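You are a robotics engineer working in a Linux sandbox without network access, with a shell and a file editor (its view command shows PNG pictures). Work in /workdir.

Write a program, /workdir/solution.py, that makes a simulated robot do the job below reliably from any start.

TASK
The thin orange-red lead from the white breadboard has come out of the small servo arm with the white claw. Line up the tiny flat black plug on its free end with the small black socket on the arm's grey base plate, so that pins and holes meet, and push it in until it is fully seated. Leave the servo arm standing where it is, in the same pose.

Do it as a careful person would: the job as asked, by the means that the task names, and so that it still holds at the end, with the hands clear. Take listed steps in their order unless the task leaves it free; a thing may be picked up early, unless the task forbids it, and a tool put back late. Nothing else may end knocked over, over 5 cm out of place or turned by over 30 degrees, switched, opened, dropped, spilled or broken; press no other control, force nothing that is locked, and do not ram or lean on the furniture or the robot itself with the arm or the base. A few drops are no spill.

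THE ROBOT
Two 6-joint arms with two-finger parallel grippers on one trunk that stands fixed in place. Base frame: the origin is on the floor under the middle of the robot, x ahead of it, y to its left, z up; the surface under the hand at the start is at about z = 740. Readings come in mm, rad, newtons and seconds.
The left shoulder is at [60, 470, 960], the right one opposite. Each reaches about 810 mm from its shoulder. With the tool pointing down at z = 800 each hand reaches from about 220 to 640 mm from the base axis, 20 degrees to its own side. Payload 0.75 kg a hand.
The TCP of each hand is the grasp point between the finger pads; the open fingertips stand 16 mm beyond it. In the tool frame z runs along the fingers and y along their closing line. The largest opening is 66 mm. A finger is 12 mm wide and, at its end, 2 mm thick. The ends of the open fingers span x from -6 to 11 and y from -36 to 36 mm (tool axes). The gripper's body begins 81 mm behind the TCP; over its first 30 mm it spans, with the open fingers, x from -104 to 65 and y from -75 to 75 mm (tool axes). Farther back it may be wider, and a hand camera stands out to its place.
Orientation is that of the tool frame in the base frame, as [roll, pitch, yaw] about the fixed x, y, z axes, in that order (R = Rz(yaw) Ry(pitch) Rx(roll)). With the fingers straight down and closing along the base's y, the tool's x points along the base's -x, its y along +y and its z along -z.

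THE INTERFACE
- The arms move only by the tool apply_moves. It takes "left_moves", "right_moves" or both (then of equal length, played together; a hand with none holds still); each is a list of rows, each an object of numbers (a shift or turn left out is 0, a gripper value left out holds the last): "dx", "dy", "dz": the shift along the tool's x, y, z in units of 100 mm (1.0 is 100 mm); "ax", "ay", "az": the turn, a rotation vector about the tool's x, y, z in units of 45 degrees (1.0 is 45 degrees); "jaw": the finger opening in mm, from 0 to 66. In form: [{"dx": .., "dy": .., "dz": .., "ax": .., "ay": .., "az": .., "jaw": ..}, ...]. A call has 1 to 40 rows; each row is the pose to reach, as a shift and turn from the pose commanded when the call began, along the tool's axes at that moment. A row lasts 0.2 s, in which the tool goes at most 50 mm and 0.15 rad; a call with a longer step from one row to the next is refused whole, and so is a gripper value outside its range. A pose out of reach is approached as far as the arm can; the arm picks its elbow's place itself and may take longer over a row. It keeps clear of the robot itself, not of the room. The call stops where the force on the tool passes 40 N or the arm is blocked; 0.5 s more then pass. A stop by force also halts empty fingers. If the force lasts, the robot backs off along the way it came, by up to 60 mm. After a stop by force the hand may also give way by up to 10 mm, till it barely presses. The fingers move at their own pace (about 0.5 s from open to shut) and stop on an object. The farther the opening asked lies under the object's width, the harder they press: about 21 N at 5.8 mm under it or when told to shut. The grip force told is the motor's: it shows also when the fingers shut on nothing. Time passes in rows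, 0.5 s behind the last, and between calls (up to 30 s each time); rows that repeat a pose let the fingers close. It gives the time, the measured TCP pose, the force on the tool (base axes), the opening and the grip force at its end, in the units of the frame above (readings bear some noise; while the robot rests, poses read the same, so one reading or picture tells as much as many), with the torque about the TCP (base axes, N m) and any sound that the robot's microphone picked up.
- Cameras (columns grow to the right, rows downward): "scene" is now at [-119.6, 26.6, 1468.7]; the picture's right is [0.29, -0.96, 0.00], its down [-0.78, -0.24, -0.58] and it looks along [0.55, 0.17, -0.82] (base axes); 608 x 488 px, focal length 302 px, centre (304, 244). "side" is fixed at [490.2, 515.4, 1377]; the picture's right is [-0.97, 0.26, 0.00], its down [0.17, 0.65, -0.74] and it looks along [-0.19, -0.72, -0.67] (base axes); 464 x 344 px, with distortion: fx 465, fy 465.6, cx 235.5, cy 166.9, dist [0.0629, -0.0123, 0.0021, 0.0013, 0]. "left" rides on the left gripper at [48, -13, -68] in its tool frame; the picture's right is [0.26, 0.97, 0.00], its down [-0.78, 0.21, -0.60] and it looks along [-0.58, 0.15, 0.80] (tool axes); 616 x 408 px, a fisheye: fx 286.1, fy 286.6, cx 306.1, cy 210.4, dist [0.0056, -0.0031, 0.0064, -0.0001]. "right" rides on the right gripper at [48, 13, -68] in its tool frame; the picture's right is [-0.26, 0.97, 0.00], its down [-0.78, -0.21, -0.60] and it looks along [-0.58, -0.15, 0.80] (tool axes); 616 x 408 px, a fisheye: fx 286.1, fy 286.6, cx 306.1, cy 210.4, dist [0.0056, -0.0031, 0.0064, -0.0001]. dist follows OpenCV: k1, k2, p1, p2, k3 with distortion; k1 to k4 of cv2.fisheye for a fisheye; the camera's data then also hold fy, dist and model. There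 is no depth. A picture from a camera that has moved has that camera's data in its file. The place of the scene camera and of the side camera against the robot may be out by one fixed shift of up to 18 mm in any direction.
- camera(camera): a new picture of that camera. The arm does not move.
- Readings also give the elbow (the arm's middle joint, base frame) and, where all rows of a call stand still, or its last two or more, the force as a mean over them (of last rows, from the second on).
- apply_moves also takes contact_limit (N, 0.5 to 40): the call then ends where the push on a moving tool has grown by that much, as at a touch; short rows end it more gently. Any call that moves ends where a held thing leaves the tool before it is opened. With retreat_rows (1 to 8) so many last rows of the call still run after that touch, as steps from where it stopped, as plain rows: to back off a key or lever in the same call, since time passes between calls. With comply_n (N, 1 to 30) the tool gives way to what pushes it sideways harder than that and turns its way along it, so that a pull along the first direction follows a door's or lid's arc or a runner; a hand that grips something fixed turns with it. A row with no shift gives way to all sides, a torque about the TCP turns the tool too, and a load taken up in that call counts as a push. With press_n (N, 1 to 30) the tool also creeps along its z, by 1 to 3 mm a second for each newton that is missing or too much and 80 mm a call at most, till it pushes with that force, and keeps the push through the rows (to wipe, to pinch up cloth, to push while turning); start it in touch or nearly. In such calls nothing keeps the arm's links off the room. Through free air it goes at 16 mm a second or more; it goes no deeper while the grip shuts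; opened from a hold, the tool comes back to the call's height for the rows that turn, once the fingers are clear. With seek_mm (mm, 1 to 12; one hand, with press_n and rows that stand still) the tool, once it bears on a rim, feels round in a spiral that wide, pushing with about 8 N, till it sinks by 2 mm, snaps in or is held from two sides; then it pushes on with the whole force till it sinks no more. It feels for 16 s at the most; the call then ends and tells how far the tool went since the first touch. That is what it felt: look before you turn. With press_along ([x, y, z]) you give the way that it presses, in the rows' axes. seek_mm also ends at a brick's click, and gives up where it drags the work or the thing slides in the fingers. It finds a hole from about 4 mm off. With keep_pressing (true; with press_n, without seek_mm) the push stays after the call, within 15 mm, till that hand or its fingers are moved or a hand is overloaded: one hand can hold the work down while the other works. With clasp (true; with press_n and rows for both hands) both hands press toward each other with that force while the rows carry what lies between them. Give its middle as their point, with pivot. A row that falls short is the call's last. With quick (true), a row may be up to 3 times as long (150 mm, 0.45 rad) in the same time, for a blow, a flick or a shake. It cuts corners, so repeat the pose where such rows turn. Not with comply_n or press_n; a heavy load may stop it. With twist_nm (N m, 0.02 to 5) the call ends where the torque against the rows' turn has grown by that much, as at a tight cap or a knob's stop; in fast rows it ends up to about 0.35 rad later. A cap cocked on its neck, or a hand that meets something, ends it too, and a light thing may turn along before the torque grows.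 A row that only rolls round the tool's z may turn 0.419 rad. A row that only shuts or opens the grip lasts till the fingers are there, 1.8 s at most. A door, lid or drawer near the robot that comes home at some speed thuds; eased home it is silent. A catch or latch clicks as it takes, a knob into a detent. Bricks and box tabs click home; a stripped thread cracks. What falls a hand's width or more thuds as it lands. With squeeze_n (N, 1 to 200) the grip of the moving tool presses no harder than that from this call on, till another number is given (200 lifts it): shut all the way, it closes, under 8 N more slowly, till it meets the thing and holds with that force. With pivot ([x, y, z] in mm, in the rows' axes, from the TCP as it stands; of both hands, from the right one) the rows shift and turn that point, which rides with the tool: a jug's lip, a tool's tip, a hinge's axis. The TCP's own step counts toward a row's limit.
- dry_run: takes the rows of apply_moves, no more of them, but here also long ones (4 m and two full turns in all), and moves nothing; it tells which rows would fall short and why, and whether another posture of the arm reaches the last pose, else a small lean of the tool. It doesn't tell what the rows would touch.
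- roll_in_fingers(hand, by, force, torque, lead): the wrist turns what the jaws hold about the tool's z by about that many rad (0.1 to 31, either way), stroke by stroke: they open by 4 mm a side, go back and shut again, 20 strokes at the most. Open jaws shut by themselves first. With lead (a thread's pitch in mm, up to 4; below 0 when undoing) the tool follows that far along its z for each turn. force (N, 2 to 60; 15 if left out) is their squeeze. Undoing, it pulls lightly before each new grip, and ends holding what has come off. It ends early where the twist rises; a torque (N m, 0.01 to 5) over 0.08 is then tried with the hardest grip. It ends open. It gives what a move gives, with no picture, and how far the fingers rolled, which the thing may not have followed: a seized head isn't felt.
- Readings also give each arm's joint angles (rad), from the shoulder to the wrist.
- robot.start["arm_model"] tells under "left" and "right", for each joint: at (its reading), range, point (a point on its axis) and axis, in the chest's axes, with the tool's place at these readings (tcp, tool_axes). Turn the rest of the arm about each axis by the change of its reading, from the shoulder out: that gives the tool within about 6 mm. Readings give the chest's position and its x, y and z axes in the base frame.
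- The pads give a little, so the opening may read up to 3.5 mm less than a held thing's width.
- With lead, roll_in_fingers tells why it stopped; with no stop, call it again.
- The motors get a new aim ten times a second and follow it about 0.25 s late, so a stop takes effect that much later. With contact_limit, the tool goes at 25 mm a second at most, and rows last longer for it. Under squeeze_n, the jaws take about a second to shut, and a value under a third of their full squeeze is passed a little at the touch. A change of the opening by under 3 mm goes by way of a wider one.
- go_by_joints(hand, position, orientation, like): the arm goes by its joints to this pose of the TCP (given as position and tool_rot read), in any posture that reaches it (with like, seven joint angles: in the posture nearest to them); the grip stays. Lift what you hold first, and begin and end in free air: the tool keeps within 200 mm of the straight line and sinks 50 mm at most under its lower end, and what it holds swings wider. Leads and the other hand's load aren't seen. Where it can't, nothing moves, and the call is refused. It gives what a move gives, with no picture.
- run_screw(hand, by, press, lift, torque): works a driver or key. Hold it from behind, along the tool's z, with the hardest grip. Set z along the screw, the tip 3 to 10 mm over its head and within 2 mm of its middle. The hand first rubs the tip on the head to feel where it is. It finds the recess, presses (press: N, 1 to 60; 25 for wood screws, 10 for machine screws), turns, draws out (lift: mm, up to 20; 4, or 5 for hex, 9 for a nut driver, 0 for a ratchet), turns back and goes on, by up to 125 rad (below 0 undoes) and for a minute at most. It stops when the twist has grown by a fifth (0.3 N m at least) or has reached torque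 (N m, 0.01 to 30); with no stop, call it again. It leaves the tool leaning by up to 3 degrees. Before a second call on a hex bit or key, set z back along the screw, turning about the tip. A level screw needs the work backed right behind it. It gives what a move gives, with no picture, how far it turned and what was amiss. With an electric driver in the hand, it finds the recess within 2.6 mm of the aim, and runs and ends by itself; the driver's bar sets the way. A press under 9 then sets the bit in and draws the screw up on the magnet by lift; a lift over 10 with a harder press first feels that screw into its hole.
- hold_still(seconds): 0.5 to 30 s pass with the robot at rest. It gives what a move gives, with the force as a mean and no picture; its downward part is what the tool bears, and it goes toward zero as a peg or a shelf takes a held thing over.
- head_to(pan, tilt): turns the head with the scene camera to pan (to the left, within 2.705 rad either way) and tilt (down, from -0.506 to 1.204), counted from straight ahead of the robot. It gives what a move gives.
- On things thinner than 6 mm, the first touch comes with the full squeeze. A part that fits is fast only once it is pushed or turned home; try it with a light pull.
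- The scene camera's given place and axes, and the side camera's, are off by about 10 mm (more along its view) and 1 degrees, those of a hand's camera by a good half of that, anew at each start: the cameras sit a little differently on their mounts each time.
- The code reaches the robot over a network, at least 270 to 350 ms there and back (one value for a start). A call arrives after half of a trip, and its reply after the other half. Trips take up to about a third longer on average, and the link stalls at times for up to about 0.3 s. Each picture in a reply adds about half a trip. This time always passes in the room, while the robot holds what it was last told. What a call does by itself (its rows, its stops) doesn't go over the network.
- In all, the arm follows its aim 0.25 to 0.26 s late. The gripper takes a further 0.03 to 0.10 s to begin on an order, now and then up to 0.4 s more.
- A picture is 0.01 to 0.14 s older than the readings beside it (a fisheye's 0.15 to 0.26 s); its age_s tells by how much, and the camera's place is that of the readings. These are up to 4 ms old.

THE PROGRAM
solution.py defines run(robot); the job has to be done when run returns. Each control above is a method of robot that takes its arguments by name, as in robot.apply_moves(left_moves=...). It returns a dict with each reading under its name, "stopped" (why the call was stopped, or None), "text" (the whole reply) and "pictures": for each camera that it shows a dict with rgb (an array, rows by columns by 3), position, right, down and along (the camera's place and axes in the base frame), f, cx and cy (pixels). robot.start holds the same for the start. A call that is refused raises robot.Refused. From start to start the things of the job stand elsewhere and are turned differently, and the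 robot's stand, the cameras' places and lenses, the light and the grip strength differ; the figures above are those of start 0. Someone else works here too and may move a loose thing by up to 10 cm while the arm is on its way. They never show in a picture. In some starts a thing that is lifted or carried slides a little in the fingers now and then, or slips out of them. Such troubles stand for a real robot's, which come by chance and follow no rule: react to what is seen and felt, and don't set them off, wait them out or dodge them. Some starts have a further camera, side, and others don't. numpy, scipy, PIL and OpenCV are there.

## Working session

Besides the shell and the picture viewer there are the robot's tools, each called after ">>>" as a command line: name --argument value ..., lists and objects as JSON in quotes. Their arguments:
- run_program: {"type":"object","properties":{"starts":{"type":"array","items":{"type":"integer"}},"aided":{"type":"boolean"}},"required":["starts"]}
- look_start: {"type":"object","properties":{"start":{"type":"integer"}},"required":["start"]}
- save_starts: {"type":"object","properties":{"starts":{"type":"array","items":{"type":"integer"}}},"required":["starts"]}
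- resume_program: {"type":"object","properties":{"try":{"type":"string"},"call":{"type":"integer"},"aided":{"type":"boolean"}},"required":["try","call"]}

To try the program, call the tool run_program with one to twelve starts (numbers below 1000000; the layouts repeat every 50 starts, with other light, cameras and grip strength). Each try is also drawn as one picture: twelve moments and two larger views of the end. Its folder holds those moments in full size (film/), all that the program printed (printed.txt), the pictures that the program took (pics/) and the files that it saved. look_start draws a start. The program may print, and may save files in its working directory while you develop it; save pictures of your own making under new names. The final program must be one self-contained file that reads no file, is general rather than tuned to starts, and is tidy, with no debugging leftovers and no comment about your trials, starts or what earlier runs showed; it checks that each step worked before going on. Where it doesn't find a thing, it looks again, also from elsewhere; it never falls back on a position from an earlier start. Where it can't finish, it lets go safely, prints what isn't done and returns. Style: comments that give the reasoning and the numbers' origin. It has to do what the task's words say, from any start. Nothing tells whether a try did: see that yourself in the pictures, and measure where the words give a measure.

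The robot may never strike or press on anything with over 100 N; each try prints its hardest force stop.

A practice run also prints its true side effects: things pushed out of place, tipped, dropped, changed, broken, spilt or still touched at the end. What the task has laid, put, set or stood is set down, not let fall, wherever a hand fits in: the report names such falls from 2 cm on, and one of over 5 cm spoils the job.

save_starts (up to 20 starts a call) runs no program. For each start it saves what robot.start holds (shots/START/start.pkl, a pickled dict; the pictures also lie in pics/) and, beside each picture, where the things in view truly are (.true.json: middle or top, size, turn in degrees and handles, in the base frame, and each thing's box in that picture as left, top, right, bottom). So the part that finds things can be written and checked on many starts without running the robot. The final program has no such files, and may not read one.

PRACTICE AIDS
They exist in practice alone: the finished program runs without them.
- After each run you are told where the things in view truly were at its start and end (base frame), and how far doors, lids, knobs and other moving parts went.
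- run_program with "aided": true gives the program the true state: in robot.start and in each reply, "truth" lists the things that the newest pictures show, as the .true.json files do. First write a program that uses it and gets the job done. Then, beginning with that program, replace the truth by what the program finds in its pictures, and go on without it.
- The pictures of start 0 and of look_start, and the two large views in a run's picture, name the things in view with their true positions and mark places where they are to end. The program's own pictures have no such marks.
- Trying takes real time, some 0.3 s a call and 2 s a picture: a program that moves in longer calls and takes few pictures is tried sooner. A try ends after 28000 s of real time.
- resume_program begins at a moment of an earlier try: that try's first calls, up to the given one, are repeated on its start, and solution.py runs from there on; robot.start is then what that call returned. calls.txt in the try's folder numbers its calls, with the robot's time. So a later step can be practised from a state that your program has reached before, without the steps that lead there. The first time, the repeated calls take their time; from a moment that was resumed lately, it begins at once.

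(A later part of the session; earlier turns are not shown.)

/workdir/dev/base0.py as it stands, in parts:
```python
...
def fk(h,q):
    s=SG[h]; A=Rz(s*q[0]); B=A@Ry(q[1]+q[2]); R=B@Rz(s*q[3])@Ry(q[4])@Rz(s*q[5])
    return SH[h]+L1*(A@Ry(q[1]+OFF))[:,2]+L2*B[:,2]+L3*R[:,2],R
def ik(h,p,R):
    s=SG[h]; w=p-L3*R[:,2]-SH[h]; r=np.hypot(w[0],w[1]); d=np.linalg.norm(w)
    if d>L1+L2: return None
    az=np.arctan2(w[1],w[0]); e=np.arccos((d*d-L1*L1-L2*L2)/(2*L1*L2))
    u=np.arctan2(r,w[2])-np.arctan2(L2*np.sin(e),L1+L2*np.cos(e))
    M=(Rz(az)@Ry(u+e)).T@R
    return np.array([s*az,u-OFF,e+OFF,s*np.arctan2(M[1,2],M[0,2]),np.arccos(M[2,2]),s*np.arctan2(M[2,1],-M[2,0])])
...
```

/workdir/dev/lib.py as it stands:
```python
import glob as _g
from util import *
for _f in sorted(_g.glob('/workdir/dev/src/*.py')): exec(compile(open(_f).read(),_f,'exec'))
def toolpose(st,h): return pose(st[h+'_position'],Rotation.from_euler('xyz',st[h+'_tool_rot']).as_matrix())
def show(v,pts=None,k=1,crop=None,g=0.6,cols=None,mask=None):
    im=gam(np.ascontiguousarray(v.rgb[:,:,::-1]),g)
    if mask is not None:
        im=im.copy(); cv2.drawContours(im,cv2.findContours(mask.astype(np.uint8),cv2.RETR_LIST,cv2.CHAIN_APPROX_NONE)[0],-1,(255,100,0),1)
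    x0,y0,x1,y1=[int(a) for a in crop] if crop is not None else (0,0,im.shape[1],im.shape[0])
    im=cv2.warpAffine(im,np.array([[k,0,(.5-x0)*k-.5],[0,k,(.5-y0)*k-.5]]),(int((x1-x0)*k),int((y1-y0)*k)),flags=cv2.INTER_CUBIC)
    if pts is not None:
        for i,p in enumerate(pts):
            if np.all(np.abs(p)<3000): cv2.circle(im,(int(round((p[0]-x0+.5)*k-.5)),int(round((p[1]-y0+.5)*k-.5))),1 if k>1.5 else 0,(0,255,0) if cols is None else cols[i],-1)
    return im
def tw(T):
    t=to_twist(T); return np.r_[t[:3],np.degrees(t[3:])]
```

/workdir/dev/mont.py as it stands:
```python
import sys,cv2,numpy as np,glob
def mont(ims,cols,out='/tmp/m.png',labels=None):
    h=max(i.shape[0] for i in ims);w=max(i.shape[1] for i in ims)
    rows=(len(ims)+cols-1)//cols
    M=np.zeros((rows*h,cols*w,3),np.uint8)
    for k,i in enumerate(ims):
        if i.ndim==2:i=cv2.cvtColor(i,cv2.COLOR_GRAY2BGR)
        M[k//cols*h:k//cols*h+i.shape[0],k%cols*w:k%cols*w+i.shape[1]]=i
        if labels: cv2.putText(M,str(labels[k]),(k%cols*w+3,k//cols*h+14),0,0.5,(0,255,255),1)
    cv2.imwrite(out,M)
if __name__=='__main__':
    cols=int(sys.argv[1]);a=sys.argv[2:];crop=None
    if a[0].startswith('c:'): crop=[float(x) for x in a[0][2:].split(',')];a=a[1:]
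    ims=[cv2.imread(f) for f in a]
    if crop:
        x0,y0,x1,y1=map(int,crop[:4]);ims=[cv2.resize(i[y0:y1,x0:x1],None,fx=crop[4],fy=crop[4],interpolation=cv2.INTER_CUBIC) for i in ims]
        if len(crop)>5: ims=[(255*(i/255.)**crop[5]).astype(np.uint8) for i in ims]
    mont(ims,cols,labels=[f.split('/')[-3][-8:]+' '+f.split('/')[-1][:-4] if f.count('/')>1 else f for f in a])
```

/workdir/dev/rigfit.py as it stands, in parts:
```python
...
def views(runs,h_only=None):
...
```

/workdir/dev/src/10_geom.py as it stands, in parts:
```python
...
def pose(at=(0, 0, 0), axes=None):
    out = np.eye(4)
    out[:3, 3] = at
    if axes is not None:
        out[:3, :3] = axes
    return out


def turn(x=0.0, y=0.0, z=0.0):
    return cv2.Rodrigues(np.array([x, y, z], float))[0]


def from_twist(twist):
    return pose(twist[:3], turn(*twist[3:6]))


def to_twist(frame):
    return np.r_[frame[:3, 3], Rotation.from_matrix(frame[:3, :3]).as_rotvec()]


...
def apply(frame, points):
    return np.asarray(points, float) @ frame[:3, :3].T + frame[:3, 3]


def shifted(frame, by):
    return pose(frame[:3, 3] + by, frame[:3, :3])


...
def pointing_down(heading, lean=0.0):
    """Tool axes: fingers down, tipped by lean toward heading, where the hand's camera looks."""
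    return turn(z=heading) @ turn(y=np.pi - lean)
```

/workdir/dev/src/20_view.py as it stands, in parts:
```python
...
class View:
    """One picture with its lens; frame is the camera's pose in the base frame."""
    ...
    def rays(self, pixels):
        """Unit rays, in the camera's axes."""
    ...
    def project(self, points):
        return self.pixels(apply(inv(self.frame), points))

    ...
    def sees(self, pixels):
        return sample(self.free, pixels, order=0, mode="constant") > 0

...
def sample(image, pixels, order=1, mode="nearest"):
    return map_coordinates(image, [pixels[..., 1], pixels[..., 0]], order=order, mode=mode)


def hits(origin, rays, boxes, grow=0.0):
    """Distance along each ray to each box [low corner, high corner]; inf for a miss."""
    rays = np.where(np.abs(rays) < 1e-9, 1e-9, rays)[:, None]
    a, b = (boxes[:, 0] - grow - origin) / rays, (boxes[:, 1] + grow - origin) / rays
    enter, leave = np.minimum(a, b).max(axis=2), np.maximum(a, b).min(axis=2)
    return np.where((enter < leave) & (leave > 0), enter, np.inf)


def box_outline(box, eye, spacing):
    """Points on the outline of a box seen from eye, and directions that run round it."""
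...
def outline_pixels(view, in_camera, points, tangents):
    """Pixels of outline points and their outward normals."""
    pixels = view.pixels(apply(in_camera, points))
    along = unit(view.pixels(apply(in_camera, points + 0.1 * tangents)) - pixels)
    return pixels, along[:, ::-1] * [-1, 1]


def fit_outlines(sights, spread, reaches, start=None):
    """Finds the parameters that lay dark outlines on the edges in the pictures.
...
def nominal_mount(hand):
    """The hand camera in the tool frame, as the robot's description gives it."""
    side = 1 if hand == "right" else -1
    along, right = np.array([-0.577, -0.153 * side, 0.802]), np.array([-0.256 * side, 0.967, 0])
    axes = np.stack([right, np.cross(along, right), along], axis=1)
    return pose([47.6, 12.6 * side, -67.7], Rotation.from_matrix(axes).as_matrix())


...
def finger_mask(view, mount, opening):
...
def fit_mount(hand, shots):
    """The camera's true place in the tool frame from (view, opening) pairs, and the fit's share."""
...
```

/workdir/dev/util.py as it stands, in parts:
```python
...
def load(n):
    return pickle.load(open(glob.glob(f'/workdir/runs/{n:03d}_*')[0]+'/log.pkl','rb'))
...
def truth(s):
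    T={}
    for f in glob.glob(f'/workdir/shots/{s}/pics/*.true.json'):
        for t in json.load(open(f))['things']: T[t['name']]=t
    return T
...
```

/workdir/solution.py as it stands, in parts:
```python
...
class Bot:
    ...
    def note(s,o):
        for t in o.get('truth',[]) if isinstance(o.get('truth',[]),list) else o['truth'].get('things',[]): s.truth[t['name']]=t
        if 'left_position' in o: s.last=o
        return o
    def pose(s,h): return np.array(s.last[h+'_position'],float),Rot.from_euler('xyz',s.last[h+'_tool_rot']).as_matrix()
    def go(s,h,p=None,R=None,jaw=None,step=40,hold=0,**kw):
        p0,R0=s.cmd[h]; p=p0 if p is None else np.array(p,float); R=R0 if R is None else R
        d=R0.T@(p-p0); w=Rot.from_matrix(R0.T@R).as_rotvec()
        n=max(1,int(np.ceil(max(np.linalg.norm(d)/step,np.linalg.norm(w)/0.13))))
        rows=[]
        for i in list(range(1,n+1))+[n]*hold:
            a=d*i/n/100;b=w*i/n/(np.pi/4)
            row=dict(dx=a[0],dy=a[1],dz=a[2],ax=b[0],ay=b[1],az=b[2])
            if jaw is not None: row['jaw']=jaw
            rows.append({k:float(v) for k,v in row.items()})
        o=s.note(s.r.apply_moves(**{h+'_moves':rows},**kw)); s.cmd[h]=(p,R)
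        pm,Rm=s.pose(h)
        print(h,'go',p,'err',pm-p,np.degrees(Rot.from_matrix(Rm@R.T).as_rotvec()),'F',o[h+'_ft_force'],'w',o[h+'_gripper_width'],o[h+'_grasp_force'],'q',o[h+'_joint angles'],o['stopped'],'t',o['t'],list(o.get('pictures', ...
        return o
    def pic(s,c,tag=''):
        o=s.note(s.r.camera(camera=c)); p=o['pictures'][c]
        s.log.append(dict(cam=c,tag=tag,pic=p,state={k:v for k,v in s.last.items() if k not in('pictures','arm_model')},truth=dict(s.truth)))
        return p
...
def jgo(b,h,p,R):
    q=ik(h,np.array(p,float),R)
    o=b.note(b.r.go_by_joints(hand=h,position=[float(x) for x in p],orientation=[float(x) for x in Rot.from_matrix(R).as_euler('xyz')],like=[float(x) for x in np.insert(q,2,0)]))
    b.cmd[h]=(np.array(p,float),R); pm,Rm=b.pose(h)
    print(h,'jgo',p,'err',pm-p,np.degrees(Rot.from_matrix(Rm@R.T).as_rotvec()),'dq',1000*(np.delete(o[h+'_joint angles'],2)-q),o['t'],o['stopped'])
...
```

View /tmp/m.png

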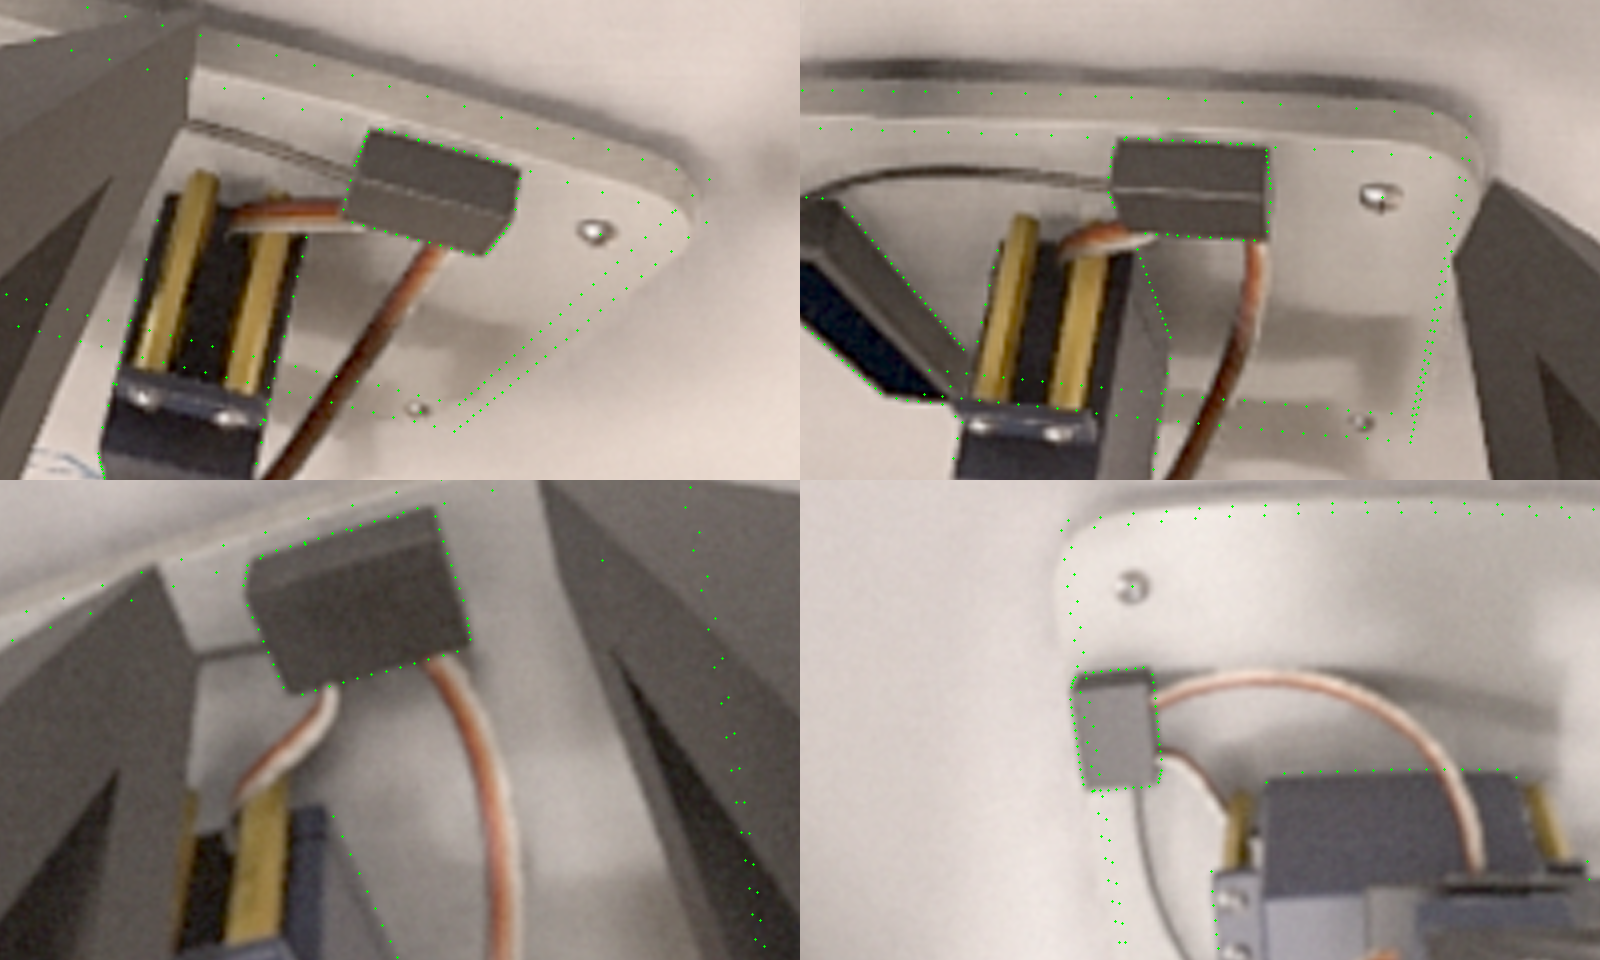

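```bash
cd /workdir/dev && python3 - <<'E'
import numpy as np
B=np.array([[-60.28,12.67,5.99,-48.2,30.9,12.83],[-39.35,-54.92,6.01,39.08,-33.84,13.68],[-30.95,-10.18,6.01,10.48,9.99,43.59],[-38.52,-9.35,33.38,17.9,9.41,35.97],[-16.6,-23.28,51.6,16.3,17.26,53.31],[-10.12,-21.,55,10.07,16.25,95.57],[-13.3,-23.28,51.81,13.,-21.59,103.9],[-11.1,24.14,74.53,37.56,25.85,96.51],[-11.3,-25.84,74.56,36.,-24.19,96.38],[35.37,-40.34,73.53,37.32,25.77,97.53],[37.3,-31.06,75.3,74.93,10.07,95.44],
[-38,-8,6,18,8,33],[-9,-21,96,9,9,103],[-7,-38,79,7,-26,93],[37,-38,77,67,18,94],[75,-22,62,125,22,92]]).reshape(-1,2,3)
B=(B-[0,0,5.8])*.96+[0,0,9]
for b in B: print('   ',[round(float(x),1) for x in b.ravel()],',')
E
cat > src/30_rig.py <<'E'


# ---------------------------------------------------------------- the servo arm
# Its dark parts as boxes (low corner, high corner), triangulated from hand pictures and
# scaled to its 120 x 110 mm plate. Origin: on the bench under the turntable's axis;
# x points to the claw.

RIG = np.array([
    [-57.9, 12.2, 9.2, -46.3, 29.7, 15.7],     # socket
    [-37.8, -52.7, 9.2, 37.5, -32.5, 16.6],    # display
    [-29.7, -9.8, 9.2, 10.1, 9.6, 45.3],       # base servo
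    [-37.0, -9.0, 35.5, 17.2, 9.0, 38.0],      # its flange
    [-15.9, -22.3, 53.0, 15.6, 16.6, 54.6],    # turntable
    [-9.7, -20.2, 56.2, 9.7, 15.6, 95.2],      # shoulder servo
    [-12.8, -22.3, 53.2, 12.5, -20.7, 103.2],  # its bracket
    [-10.7, 23.2, 75.0, 36.1, 24.8, 96.1],     # boom: two cheeks, front and servo
    [-10.8, -24.8, 75.0, 34.6, -23.2, 96.0],
    [34.0, -38.7, 74.0, 35.8, 24.7, 97.1],
    [35.8, -29.8, 75.7, 71.9, 9.7, 95.1],
    [-36.5, -7.7, 9.2, 17.3, 7.7, 35.1],       # from here on rough hulls of posts, knob, wrist
    [-8.6, -20.2, 95.6, 8.6, 8.6, 102.3],
    [-6.7, -36.5, 79.3, 6.7, -25.0, 92.7],
    [35.5, -36.5, 77.4, 64.3, 17.3, 93.7],
    [72.0, -21.1, 63.0, 120.0, 21.1, 91.8]]).reshape(-1, 2, 3)
RIG_SHARP = 11
CLAW = np.array([[[120.0, -34, 78], [172, 34, 98]]])
PLATE = np.array([[[-60.0, -55, 0], [60, 55, 9]]])


def rig_outline(view):
    def outline(in_camera):
        eye = inv(in_camera)[:3, 3]
        parts = [box_outline(box, eye, 3.0 if k else 1.0) for k, box in enumerate(RIG[:RIG_SHARP])]
        points, tangents = (np.vstack(part) for part in zip(*parts))
        pixels, normals = outline_pixels(view, in_camera, points, tangents)
        keep = view.sees(pixels - 2 * normals)
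        for out in (1.0, 3.5):
            # An edge counts only where something bright lies behind it.
            beside = pixels + out * normals
            keep &= view.sees(beside)
            keep &= np.isinf(hits(eye, view.rays(beside) @ in_camera[:3, :3], RIG)).all(axis=1)
        return points[keep], tangents[keep]
    return outline
E
cat > dyn.py <<'E'
from rigfit import *
V=views((4,));rig=pose([406,-114,740],turn(z=np.radians(-22)));x=np.array([4,-7,0,0,0,0.])
for v in V:
    T0=inv(v.frame)@rig
    x,C,sh=fit_outlines([(v,lambda x:T0@from_twist(x),rig_outline(v))],[10,10,10,.06,.06,.06],(20,15,10,7,5,3,2,2),start=[4,-4,0,0,0.03,0.03])
    t=rig@inv(T0@from_twist(x))@inv(v.mount); print(round(sh,2),t[:3,3]-v.tool[:3,3],np.degrees(Lg(t[:3,:3]@v.tool[:3,:3].T)),(1000*np.delete(v.e['state']['right_joint angles'],2)).astype(int))
E
python3 dyn.py
```

```text
    [-57.9, 12.2, 9.2, -46.3, 29.7, 15.7] ,
    [-37.8, -52.7, 9.2, 37.5, -32.5, 16.6] ,
    [-29.7, -9.8, 9.2, 10.1, 9.6, 45.3] ,
    [-37.0, -9.0, 35.5, 17.2, 9.0, 38.0] ,
    [-15.9, -22.3, 53.0, 15.6, 16.6, 54.6] ,
    [-9.7, -20.2, 56.2, 9.7, 15.6, 95.2] ,
    [-12.8, -22.3, 53.2, 12.5, -20.7, 103.2] ,
    [-10.7, 23.2, 75.0, 36.1, 24.8, 96.1] ,
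    [-10.8, -24.8, 75.0, 34.6, -23.2, 96.0] ,
    [34.0, -38.7, 74.0, 35.8, 24.7, 97.1] ,
    [35.8, -29.8, 75.7, 71.9, 9.7, 95.1] ,
    [-36.5, -7.7, 9.2, 17.3, 7.7, 35.1] ,
    [-8.6, -20.2, 95.6, 8.6, 8.6, 102.3] ,
    [-6.7, -36.5, 79.3, 6.7, -25.0, 92.7] ,
    [35.5, -36.5, 77.4, 64.3, 17.3, 93.7] ,
    [72.0, -21.1, 63.0, 120.0, 21.1, 91.8] ,
left [-2.88  0.11 -8.16 -0.39  0.62 -0.37] 0.9953917050691244
right [2.75 2.9  6.84 0.72 0.17 0.71] 0.9907834101382489
0.76 [-1.47  1.37 -0.6 ] [-0.54 -1.04 -2.11] [ 724  476 1522  169 1020 2248]
0.92 [-1.17  2.8   0.78] [-0.17 -2.8  -2.03] [ 913  932  756 -171 1705 2505]
0.82 [-0.46  1.42 -1.73] [-0.85 -1.37 -2.14] [ 700  600 1337  211 1251 1433]
0.93 [-0.33  4.72  2.15] [ 0.76 -2.3  -1.77] [ 995  649 1274 -297 1307 1885]
0.85 [-0.19  2.37 -1.68] [-0.98 -1.9  -2.25] [ 735  714 1105  134 1480  714]
0.87 [-1.11  6.37  2.1 ] [ 0.93 -1.62 -1.52] [ 962  410 1689 -311  899 1136]
0.84 [-0.41  3.78 -0.7 ] [-0.59 -2.27 -2.21] [ 801  778  991   -2 1581    2]
0.94 [-2.36  5.65  2.02] [ 0.15 -0.94 -1.96] [ 799  318 1845    2  688   -2]
0.91 [-0.6   4.68 -0.11] [-0.06 -2.13 -2.06] [ 864  717 1105 -131 1480 -712]
0.85 [-2.32  3.09 -0.47] [-0.67 -0.45 -1.99] [  634   412  1691   318   897 -1152]
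0.85 [-1.9   4.99  0.97] [ 0.45 -1.78 -1.88] [  899   586  1337  -206  1244 -1433]
0.89 [-2.52  2.39 -1.77] [-1.49 -0.98 -2.25] [  609   648  1283   298  1299 -1887]
0.83 [-2.82  4.21  1.11] [ 0.43 -1.45 -1.83] [  869   475  1531  -168  1014 -2250]
0.78 [-2.58  2.23 -1.95] [-1.85 -1.43 -2.55] [  686   929   759   173  1705 -2513]
0.92 [-0.53  4.22  0.17] [ 0.14 -1.86 -1.78] [ 934  710 1415    0 1028 1316]
0.93 [-0.42  4.4   0.17] [ 0.22 -1.74 -1.85] [ 937  716 1417    2 1026 1314]
0.9 [-0.56  4.33  0.33] [ 0.24 -1.72 -1.84] [ 941  716 1417    2 1026 1314]
0.92 [-0.61  4.5   0.37] [ 0.15 -1.79 -1.86] [ 946  716 1417    3 1020 1314]
0.92 [-0.54  4.56  0.43] [ 0.18 -1.75 -1.86] [ 946  717 1417    3 1022 1312]
0.92 [-0.32  4.36  0.5 ] [ 0.1  -1.73 -1.86] [ 941  719 1414    3 1025 1314]
0.9 [-0.52  4.36  0.04] [ 0.18 -1.77 -1.87] [ 935  719 1412    3 1026 1314]
0.94 [-0.33  4.31  0.29] [ 0.13 -1.8  -1.82] [ 929  721 1412    3 1026 1314]
0.93 [-0.54  4.28 -0.01] [ 0.05 -1.81 -1.82] [ 925  723 1410    3 1028 1314]
0.92 [-0.57  3.98 -0.05] [ 0.01 -1.87 -1.78] [ 916  723 1408    3 1028 1311]
0.92 [-0.66  3.96 -0.14] [ 0.07 -1.87 -1.76] [ 916  723 1408    3 1028 1311]
0.93 [-0.45  4.04  0.26] [ 0.07 -1.85 -1.75] [ 923  724 1408    3 1028 1316]
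0.94 [-0.44  4.37  0.24] [ 0.2  -1.76 -1.87] [ 929  724 1412    2 1020 1316]
0.93 [-0.43  4.46  0.21] [ 0.17 -1.79 -1.83] [ 929  724 1410    2 1022 1316]
0.92 [-1.13  3.42 -1.06] [-0.22 -1.57 -1.75] [ 929  726 1412    2 1018 1314]
0.91 [-0.44  4.37  0.33] [ 0.08 -1.79 -1.81] [ 929  740 1408    2 1030 1312]
0.91 [-0.47  4.37  0.55] [ 0.11 -1.69 -1.88] [ 930  740 1408    0 1026 1314]
0.92 [-0.21  4.2   0.38] [ 0.1  -1.75 -1.82] [ 930  740 1407   -2 1026 1314]
0.93 [-0.46  4.42  0.46] [ 0.1  -1.82 -1.84] [ 930  740 1405    0 1031 1314]
0.91 [-0.44  4.36  0.44] [ 0.09 -1.73 -1.84] [ 930  738 1405    0 1031 1314]
0.93 [-0.37  4.24  0.36] [ 0.15 -1.8  -1.78] [ 930  733 1405    3 1031 1312]
0.94 [-0.55  4.21  0.34] [ 0.09 -1.99 -1.69] [ 930  719 1405    2 1028 1312]
0.91 [-0.55  4.3   0.37] [ 0.16 -1.94 -1.69] [ 930  717 1407    2 1025 1312]
0.92 [-0.55  4.35  0.38] [ 0.08 -1.96 -1.77] [ 930  717 1407    0 1025 1312]
0.94 [-0.61  4.24  0.25] [ 0.08 -1.91 -1.76] [ 930  717 1407    3 1025 1312]
0.93 [-0.65  4.24  0.18] [ 0.11 -1.91 -1.77] [ 930  717 1414    3 1016 1312]
0.94 [-0.4   4.28  0.22] [ 0.15 -1.75 -1.88] [ 930  719 1415    3 1020 1312]
0.89 [-0.8   4.   -0.27] [ 0.07 -1.73 -1.87] [ 930  719 1429    3 1018 1312]
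0.93 [-0.46  4.19  0.24] [ 0.14 -1.75 -1.88] [ 930  723 1422    3 1025 1312]
0.93 [-0.47  4.3   0.38] [ 0.18 -1.78 -1.81] [ 932  723 1408    2 1028 1312]
0.93 [-0.45  4.39  0.37] [ 0.15 -1.9  -1.77] [ 932  724 1401    0 1026 1312]
0.93 [-0.54  4.5   0.16] [ 0.04 -1.96 -1.74] [ 932  724 1400    0 1022 1312]
0.94 [-0.63  4.26  0.06] [ 0.07 -1.97 -1.69] [ 932  724 1388    2 1022 1312]
0.95 [-0.73  4.24  0.21] [ 0.01 -2.07 -1.62] [ 932  726 1375    2 1022 1311]
0.95 [-0.8   4.25  0.12] [ 0.11 -1.91 -1.69] [ 932  726 1379    2 1020 1311]
0.93 [-0.56  4.26  0.22] [ 0.03 -1.83 -1.76] [ 932  726 1386    2 1020 1311]
0.94 [-0.68  4.09  0.03] [ 0.05 -1.96 -1.71] [ 932  726 1396    2 1018 1312]
0.93 [-0.61  4.33  0.  ] [ 0.14 -1.77 -1.81] [ 932  728 1400    2 1035 1312]
0.94 [-0.63  4.33  0.17] [ 0.17 -1.75 -1.81] [ 932  728 1400    2 1042 1312]
0.93 [-0.52  4.23  0.09] [ 0.12 -1.78 -1.81] [ 932  728 1401    2 1045 1312]
0.92 [-0.25  4.21  0.21] [ 0.12 -1.78 -1.8 ] [ 932  728 1401    2 1049 1312]
0.92 [-0.47  4.53  0.39] [ 0.11 -1.74 -1.85] [ 932  730 1407    0 1040 1312]
0.93 [-0.41  4.34  0.37] [ 0.15 -1.74 -1.86] [ 932  730 1407    0 1030 1312]
0.92 [-0.19  4.42  0.47] [ 0.18 -1.78 -1.82] [ 932  730 1405    0 1026 1311]
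0.94 [-0.05  4.7   0.39] [ 0.28 -1.79 -1.88] [ 932  730 1401    2 1018 1309]
0.94 [-0.61  4.28  0.26] [ 0.14 -1.74 -1.8 ] [ 932  730 1401    2 1004 1309]
0.96 [-0.55  4.3   0.36] [ 0.17 -1.7  -1.87] [ 930  731 1403    2 1002 1314]
0.91 [-0.87  3.95  0.34] [ 0.04 -1.63 -1.86] [ 932  731 1408    2 1006 1314]
0.92 [-0.46  4.22  0.26] [ 0.18 -1.68 -1.85] [ 932  731 1408    2 1016 1314]
```

```bash
cd /workdir/dev && cat > cal.py <<'E'
from rigfit import *
import base0
from scipy.optimize import least_squares
V=views((2,3,4));V=[v for v in V if v.e['tag']!='dyn']+[v for v in V if v.e['tag']=='dyn'][:2]
rig=pose([406,-114,740],turn(z=np.radians(-22)));D={'left':[],'right':[]}
for v,(T,s) in zip(V,pickle.load(open('/tmp/T.pkl','rb'))):
    if s<.6: continue
    T0=T.copy();T0[:3,3]*=.96;T0=T0@pose([0,0,-3.4])
    x,C,sh=fit_outlines([(v,lambda x:T0@from_twist(x),rig_outline(v))],[10,10,10,.06,.06,.06],(5,3,2,2))
    h=v.e['cam'];D[h].append((base0.ik(h,v.tool[:3,3],v.tool[:3,:3]),rig@inv(T0@from_twist(x))@inv(v.mount)))
h='right'
def FK(q): return pose(*base0.fk(h,q))
def run(name,n,model,pr):
    f=lambda x:np.r_[np.concatenate([tw(inv(model(q,x))@t)*[1,1,1,2,2,2] for q,t in D[h]]),.2*x/np.array(pr)]
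    s=least_squares(f,np.zeros(n),x_scale=pr);r=s.fun[:-n].reshape(-1,6)/[1,1,1,2,2,2];print(name,r.std(0),s.x*np.where(np.array(pr)<.5,57.3,1))
run('joints',6,lambda q,x:FK(q+x),[.03]*6)
run('joints+base',10,lambda q,x:pose(rig[:3,3]+x[6:9],turn(z=x[9]))@pose(-rig[:3,3])@FK(q+x[:6]),[.03]*6+[5]*3+[.005])
run('joints+base+tool',16,lambda q,x:pose(rig[:3,3]+x[6:9],turn(z=x[9]))@pose(-rig[:3,3])@FK(q+x[:6])@from_twist(x[10:]),[.03]*6+[5]*3+[.005]+[3]*3+[.01]*3)
# plug
M=[v.mount for v in V if v.e['cam']=='left'][0]
ims=[]
for e,g in zip(load(2)[8:14],([252,184],[227,128],[249,70],[298,214],None,None)):
    v=View(e['pic']);v.frame=toolpose(e['state'],'left')@M;c=v.project(np.array([395,64,746.]))
    ims.append(show(v,None,8,(c[0]-30,c[1]-30,c[0]+30,c[1]+30),g=.5))
mont(ims,3)
E
python3 cal.py
```

```text
left [-2.88  0.11 -8.16 -0.39  0.62 -0.37] 0.9953917050691244
right [2.75 2.9  6.84 0.72 0.17 0.71] 0.9907834101382489
joints [0.53 0.73 0.49 0.2  0.23 0.12] [ 0.92 -0.17  0.27 -1.55 -0.98  3.61]
joints+base [0.32 0.37 0.4  0.19 0.24 0.12] [ 0.05  0.08 -0.1  -1.56 -0.93  2.56 -6.65  3.92  0.41 -0.21]
joints+base+tool [0.22 0.3  0.35 0.18 0.23 0.12] [ 0.15  0.17 -0.11 -1.55 -0.99  2.41 -6.49  3.3   0.59 -0.19 -1.13  0.22 -0.43 -0.13 -0.02  0.27]
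```

View /tmp/m.png

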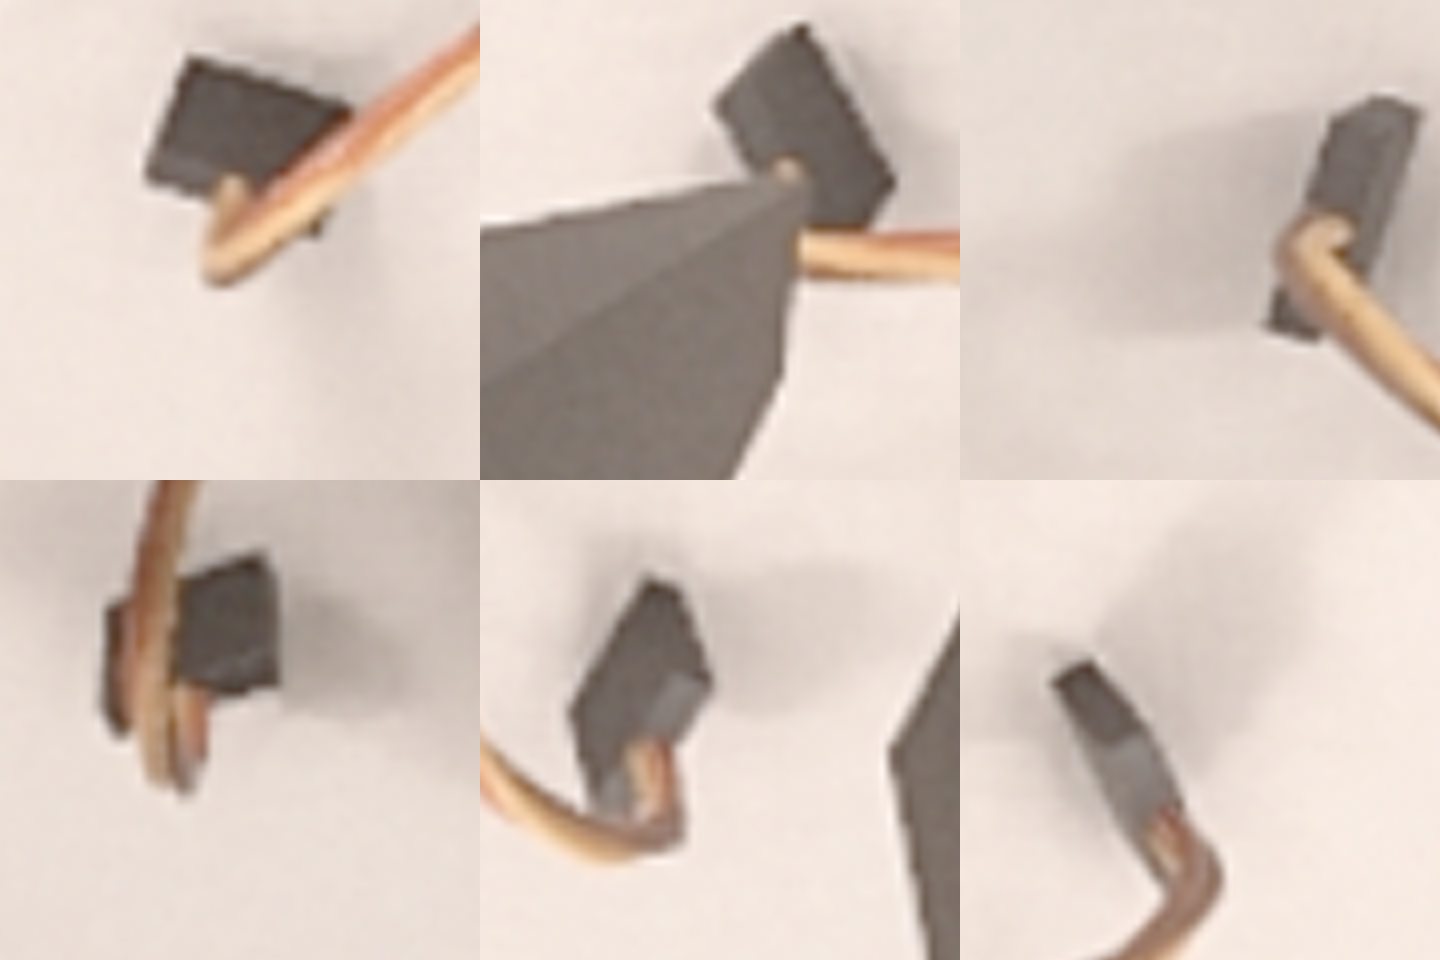

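```bash
cd /workdir/dev && cat > src/40_plug.py <<'E'


# ---------------------------------------------------------------- the plug
# A block of 3 x 12 x 12 mm. Its axes: x through the flat faces, z toward the lead.

PLUG = np.array([[-1.5, -6.0, -6.0], [1.5, 6.0, 6.0]])


def lead_mask(view):
    """Pixels clearly more orange than the bench, whatever the camera's colour cast."""
    rgb = cv2.GaussianBlur(view.rgb, (0, 0), 0.7)
    bench = np.median(rgb[(view.free > 0) & (view.grey >= np.percentile(view.grey, 60))], axis=0)
    red, green, blue = np.moveaxis(rgb / bench, 2, 0)
    return (red - blue > 0.12) & (red > 1.25 * blue) & (red > green)


def plug_outline(view):
    covered = cv2.dilate(lead_mask(view).astype(np.uint8), np.ones((5, 5)))

    def outline(in_camera):
        points, tangents = box_outline(PLUG, inv(in_camera)[:3, 3], 0.8)
        pixels, normals = outline_pixels(view, in_camera, points, tangents)
        keep = view.sees(pixels) & view.sees(pixels + 2.5 * normals)
        keep &= sample(covered, pixels, order=0) == 0
        return points[keep], tangents[keep]
    return outline
E
cat > src/50_arm.py <<'E'


# ---------------------------------------------------------------- an arm

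class Arm:
    def __init__(self, link, hand):
        self.link, self.hand = link, hand
        self.side = 1 if hand == "right" else -1
        model = link.robot.start["arm_model"][hand]
        points = np.array(model["point"])
        self.shoulder = points[1] + link.robot.start["chest position"]
        self.lengths = np.linalg.norm(np.diff([points[1], points[3], points[5], model["tcp"]], axis=0), axis=1)
        self.crank = np.arccos((points[3, 2] - points[1, 2]) / self.lengths[0]) - model["at"][1]
        self.limits = np.delete(model["range"], 2, axis=0)
        self.mount = nominal_mount(hand)
        self.error = np.zeros(9)
        self.command = None
        self.lag = np.array([[0.0035, 0.046, 0.012, 0.004, 0.007, 0.005], [-0.0035, 0.005, -0.002, -0.004, -0.005, -0.005]])

    def forward(self, q):
        yawed = turn(z=self.side * q[0])
        forearm = yawed @ turn(y=q[1] + q[2])
        tool = forearm @ turn(z=self.side * q[3]) @ turn(y=q[4]) @ turn(z=self.side * q[5])
        links = np.array([(yawed @ turn(y=q[1] + self.crank))[:, 2], forearm[:, 2], tool[:, 2]])
        return pose(self.shoulder + self.lengths @ links, tool)

    def inverse(self, tool):
        upper, fore, hand = self.lengths
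        wrist = tool[:3, 3] - hand * tool[:3, 2] - self.shoulder
        bend = np.arccos(np.clip((wrist @ wrist - upper ** 2 - fore ** 2) / (2 * upper * fore), -1, 1))
        yaw = np.arctan2(wrist[1], wrist[0])
        pitch = np.arctan2(np.hypot(*wrist[:2]), wrist[2]) - np.arctan2(fore * np.sin(bend), upper + fore * np.cos(bend))
        rest = (turn(z=yaw) @ turn(y=pitch + bend)).T @ tool[:3, :3]
        return np.array([self.side * yaw, pitch - self.crank, bend + self.crank,
                         self.side * np.arctan2(rest[1, 2], rest[0, 2]), np.arccos(np.clip(rest[2, 2], -1, 1)),
                         self.side * np.arctan2(rest[2, 1], -rest[2, 0])])

    def true_pose(self, q, error=None):
        error = self.error if error is None else error
        return shifted(self.forward(q + error[:6]), error[6:9])

    def joints_for(self, tool):
        return self.inverse(shifted(tool, -self.error[6:9])) - self.error[:6]

    def reading(self, name):
        return self.link.state[f"{self.hand}_{name}"]

    @property
    def joints(self):
        return self.inverse(pose(self.reading("position"), Rotation.from_euler("xyz", self.reading("tool_rot")).as_matrix()))

    @property
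    def tool(self):
        return self.true_pose(self.joints)

    @property
    def opening(self):
        return self.reading("gripper_width")

    def anchor(self, q):
        target = self.forward(q)
        self.link.call("go_by_joints", hand=self.hand, position=target[:3, 3].tolist(),
                       orientation=Rotation.from_matrix(target[:3, :3]).as_euler("xyz").tolist(),
                       like=np.insert(q, 2, 0).tolist())
        self.command = np.array(q)

    def play(self, path, jaw=None, **options):
        origin = inv(self.forward(self.command))
        rows = []
        for q in path:
            step = to_twist(origin @ self.forward(q)) / np.repeat([100, np.pi / 4], 3)
            rows.append(dict(zip(("dx", "dy", "dz", "ax", "ay", "az"), step.tolist())))
            if jaw is not None:
                rows[-1]["jaw"] = float(jaw)
        reply = self.link.call("apply_moves", **{f"{self.hand}_moves": rows}, **options)
        self.command = np.array(path[-1])
        return reply

    def move(self, target, jaw=None, pace=30.0, **options):
        start, goal = self.tool, self.joints_for(target)
        way = to_twist(inv(start) @ target)
        count = int(max(np.linalg.norm(way[:3]) / pace, np.linalg.norm(way[3:]) / 0.1)) + 1
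        lag = np.where(goal > self.joints, self.lag[1], self.lag[0])
        path = [self.joints_for(start @ from_twist(way * (k + 1) / count)) - lag for k in range(count)]
        return self.play(path + path[-1:], jaw, **options)

    def grip(self, jaw, rows=3, **options):
        return self.play([self.command] * rows, jaw, **options)

    def look(self, tag=""):
        view = self.link.picture(self.hand, tag)
        view.joints = self.joints
        view.frame = self.tool @ self.mount
        view.free[cv2.dilate(finger_mask(view, self.mount, self.opening), np.ones((3, 3))) > 0] = 0
        return view


class Link:
    def __init__(self, robot):
        self.robot, self.state = robot, robot.start
        self.log=[]; self.truth={}; self.n=0
        self.note(robot.start)

    def note(self,o):
        for t in o.get('truth',[]): self.truth[t['name']]=t

    def call(self, name, **arguments):
        self.state = getattr(self.robot, name)(**arguments); self.note(self.state); self.n+=1
        return self.state

    def picture(self, camera, tag=""):
        o=self.robot.camera(camera=camera); self.note(o); self.n+=1
        self.log.append(dict(cam=camera,tag=tag,n=self.n,pic=o['pictures'][camera],state={k:v for k,v in self.state.items() if k not in('pictures','arm_model')},truth=dict(self.truth)))
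        return View(o["pictures"][camera])
E
cat > x0.py <<'E'

import pickle
np.set_printoptions(precision=2,suppress=True,linewidth=200)
def tw(T):
    t=to_twist(T); return np.r_[t[:3],np.degrees(t[3:])]
def rigtruth(L):
    r=L.truth['servo claw rig']; return pose(r['centre'][:2]+[740],turn(z=np.radians(r['yaw'])))
def pt(L):
    p=L.truth['servo lead rig plug']; r=L.truth['servo claw rig']; return f"plug {p['centre']} inrig {apply(inv(rigtruth(L)),p['centre'])} yaw {p['yaw']} tilt {p['tilt']} {p['foot_top_z']} rig {r['centre']} {r['yaw']}"
def sight(arm,rig,tag='rig',reaches=(20,15,10,7,5,3,2,2),spread=[10,10,10,.06,.06,.06]):
    v=arm.look(tag); T0=inv(v.frame)@rig@pose([-52,21,16]); B=pose([52,-21,-16])
    x,C,sh=fit_outlines([(v,lambda x:T0@from_twist(x)@B,rig_outline(v))],spread,reaches)
    print('sight',x[:3],np.degrees(x[3:]),round(sh,2))
    return v.joints,rig@inv(T0@from_twist(x)@B)@inv(arm.mount)
def calib(arm,S):
    from scipy.optimize import least_squares
    pr=np.array([.004,.004,.004,.04,.04,.04,4,4,4])
    f=lambda e:np.r_[np.concatenate([tw(inv(arm.true_pose(q,e))@t)*[3,3,3,5,5,5] for q,t in S]),e/pr]
    s=least_squares(f,arm.error,x_scale=pr); arm.error=s.x; print('calib',np.degrees(s.x[:6]),s.x[6:],np.abs(s.fun).max())
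def settle(arm,T,tol=0.7,n=8,jaw=None):
    goal=arm.joints_for(T)
    for k in range(n):
        e=tw(inv(T)@arm.tool); print('  settle',e,(1000*(arm.joints-arm.command)).round(1))
        if np.linalg.norm(e[:3])<tol: break
        d=goal-arm.joints; back=np.array([.012,.0,.02,.015,.02,.015])*np.sign(arm.dirs)
        c=arm.command+0.8*d
        arm.play([c-back*2-[0,.065,0,0,0,0],c-back*2-[0,.065,0,0,0,0],c-back-[0,.02,0,0,0,0],c,c],jaw)
E
cat > x1.py <<'E'
def run(robot):
    L=Link(robot); A=Arm(L,'right'); O=Arm(L,'left'); rig=rigtruth(L); A.dirs=np.ones(6)
    try:
        O.anchor(O.inverse(pose([300,250,950],pointing_down(0)))); A.anchor(A.inverse(pose([330,-280,950],pointing_down(0))))
        for a in (A,O):
            sh=[]
            for j in(66,30): a.grip(j); sh.append((L.picture(a.hand,'finger'),a.opening))
            a.mount,s=fit_mount(a.hand,sh); print('mount',s)
        A.grip(60);S=[]
        for p,hd,ln in (([-40,0,150],0,0),([-50,20,130],-1.2,0.1),([-50,10,130],1.2,0.1),([-60,10,100],0,0.3)):
            A.move(rig@pose(p,pointing_down(hd,ln)));S.append(sight(A,rig));calib(A,S)
        p=L.truth['servo lead rig plug']; plug=pose(p['centre'],turn(z=np.radians(p['yaw'])))
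        A.move(rig@pose([-60,10,160],pointing_down(0)))
        G=pose([0,0,2],pointing_down(0,0))@pose([-4.6,0,-16])
        A.move(shifted(plug@G,[0,0,130]),jaw=30)
        V=[]
        for d in ([-15,15,50],[15,-15,40],[0,0,15]):
            A.move(shifted(plug@G,d),pace=15); v=A.look('plug'); V.append((v,lambda x,T=inv(v.frame)@plug:T@from_twist(x),plug_outline(v)))
        x,C,s=fit_outlines(V,[3,3,3,.1,.1,.1],(8,6,4,3,2,2)); print('plug',x[:3],np.degrees(x[3:]),s,np.sqrt(np.diag(C)))
        plug=plug@from_twist(x)
        pickle.dump(dict(A=(A.mount,A.error,A.command),O=(O.mount,O.error,O.command),plug=plug,start={k:robot.start[k] for k in('arm_model','chest position')},S=S),open('state.pkl','wb')); print('calls',L.n)
        G=pose([0,0,1.5],pointing_down(0,0))@pose([-4.6,0,-16])
        A.move(plug@G,pace=5); settle(A,plug@G); A.look('pre'); print(pt(L))
        A.grip(0,5); print(L.state['text']); A.look('held'); print(pt(L))
        A.move(shifted(plug@G,[0,0,60]),pace=10); A.look('held'); print(pt(L),A.tool[:3,3],A.opening)
    finally: pickle.dump(L.log,open('log.pkl','wb'))
E
cat src/*.py x0.py x1.py > ../solution.py
```

```text
(no output)
```

>>> run_program --starts '[3]' --aided true

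```text
start 3: the program crashed; ended at 44 s after 29 calls; force stops 0; side effects: servo lead is still touched; picture: runs/005_start3/film.png
truly, at the start (base frame, mm): servo lead rig plug middle [422.0, -70.0, 746.0], turned 41.0 degrees; servo claw rig middle [468.0, -194.0, 765.0], turned 42.0 degrees; claw turntable middle [470.0, -197.0, 815.0], turned to -0.0 degrees (shut -75.0, open 75.0); claw boom middle [509.0, -170.0, 826.0], turned to -0.0 degrees (shut -25.0, open 50.0); claw wrist middle [547.0, -132.0, 815.0], turned to 0.0 degrees (shut -75.0, open 75.0); claw thumb middle [559.0, -87.0, 828.0], turned to 17.5 degrees (shut 0.0, open 35.0); claw finger middle [585.0, -117.0, 828.0], turned to 17.5 degrees (shut 0.0, open 35.0); servo lead middle [543.0, 103.0, 766.0]; pan knob middle [524.0, 219.0, 769.0], turned to 0.0 degrees (shut -150.0, open 150.0); roll knob middle [544.0, 194.0, 769.0], turned to -0.0 degrees (shut -150.0, open 150.0); tilt knob middle [563.0, 169.0, 769.0], turned to -50.0 degrees (shut -150.0, open 150.0); claw knob middle [583.0, 144.0, 769.0], turned to 0.0 degrees (shut -150.0, open 150.0); knob board middle [572.0, 187.0, 760.0], turned -52.0 degrees
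truly, at the end (base frame, mm): servo lead rig plug middle [422.0, -70.0, 746.0], turned 41.0 degrees; servo claw rig middle [468.0, -194.0, 765.0], turned 42.0 degrees; claw turntable middle [470.0, -197.0, 815.0], turned to -0.0 degrees (shut -75.0, open 75.0); claw boom middle [509.0, -170.0, 826.0], turned to -0.0 degrees (shut -25.0, open 50.0); claw wrist middle [547.0, -132.0, 815.0], turned to 0.0 degrees (shut -75.0, open 75.0); claw thumb middle [559.0, -87.0, 828.0], turned to 17.5 degrees (shut 0.0, open 35.0); claw finger middle [585.0, -117.0, 828.0], turned to 17.5 degrees (shut 0.0, open 35.0); servo lead middle [543.0, 103.0, 766.0]; knob board middle [572.0, 187.0, 760.0], turned -52.0 degrees; crocodile clip middle [600.0, 262.0, 800.0], turned -142.0 degrees; roll wire middle [603.0, 266.0, 793.0]; pan wire middle [605.0, 265.0, 794.0]; claw wire middle [616.0, 244.0, 798.0]; crocodile clip middle [658.0, 188.0, 793.0], turned -142.0 degrees; green test lead middle [781.0, -160.0, 763.0]; tilt wire middle [649.0, 230.0, 801.0]
truly, parts that move: claw turntable turns from -75 (shut) to 75 (open) degrees: -0 at the start, -0 to -0 on the way, -0 at the end; claw boom turns from -25 (shut) to 50 (open) degrees: -0 at the start, -0 to -0 on the way, -0 at the end; claw wrist turns from -75 (shut) to 75 (open) degrees: 0 at the start, 0 to 0 on the way, 0 at the end; claw thumb turns from 0 (shut) to 35 (open) degrees: 17.5 at the start, 17.5 to 17.5 on the way, 17.5 at the end; claw finger turns from 0 (shut) to 35 (open) degrees: 17.5 at the start, 17.5 to 17.5 on the way, 17.5 at the end; pan knob turns from -150 (shut) to 150 (open) degrees: 0 at the start, 0 to 0 on the way, 0 at the end; roll knob turns from -150 (shut) to 150 (open) degrees: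 -0 at the start, -0 to -0 on the way, -0 at the end; tilt knob turns from -150 (shut) to 150 (open) degrees: -50 at the start, -50 to -50 on the way, -50 at the end
mount 0.9241379310344827
mount 0.9586206896551724
sight [ 2.53  3.2  -0.03] [ 0.24 -1.83  3.3 ] 0.84
calib [-0.06  0.06 -0.03 -0.52  1.68  3.41] [6.16 2.73 0.04] 1.5393109688131417
sight [1.32 1.55 0.41] [0.34 0.14 0.11] 0.87
calib [ 0.08  0.01  0.09 -0.6   1.6   3.64] [6.61 1.38 0.  ] 2.6453387691170938
sight [ 0.76 -1.47 -0.5 ] [-0.11 -0.22 -0.08] 0.86
calib [ 0.08 -0.07  0.09 -0.59  1.81  3.63] [ 6.79  1.9  -0.47] 2.813252595479014
sight [-1.14  0.21 -0.09] [-0.07  0.06  0.19] 0.83
calib [ 0.1  -0.11 -0.09 -0.54  2.01  3.67] [ 6.76  1.52 -1.6 ] 3.223091052416153
plug [-0.11 -0.15  0.48] [ 0.12 -2.35 -0.12] 0.992 [0.07 0.03 0.18 0.01 0.01 0.01]
calls 27
  settle [ 0.49  0.49  2.2   0.18  0.22 -0.34] [-1.5 51.8 -5.3  0.8  8.7  2.8]
Traceback (most recent call last):
  File "solution.py", line 491, in run
    A.move(plug@G,pace=5); settle(A,plug@G); A.look('pre'); print(pt(L))
                           ~~~~~~^^^^^^^^^^
  File "solution.py", line 468, in settle
    arm.play([c-back*2-[0,.065,0,0,0,0],c-back*2-[0,.065,0,0,0,0],c-back-[0,.02,0,0,0,0],c,c],jaw)
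    ~~~~~~~~^^^^^^^^^^^^^^^^^^^^^^^^^^^^^^^^^^^^^^^^^^^^^^^^^^^^^^^^^^^^^^^^^^^^^^^^^^^^^^^^^^^^^^
  File "solution.py", line 402, in play
    reply = self.link.call("apply_moves", **{f"{self.hand}_moves": rows}, **options)
  File "solution.py", line 435, in call
    self.state = getattr(self.robot, name)(**arguments); self.note(self.state); self.n+=1
                 ~~~~~~~~~~~~~~~~~~~~~~~~~^^^^^^^^^^^^^
Refused: row 1 steps farther than a row can; nothing moved
```

```bash
cd /workdir; d=$(ls -d runs/* | tail -1); python3 dev/mont.py 3 c:220,70,380,230,3.5,0.55 $(ls $d/pics/*_right.png | tail -6)
```

```text
(no output)
```

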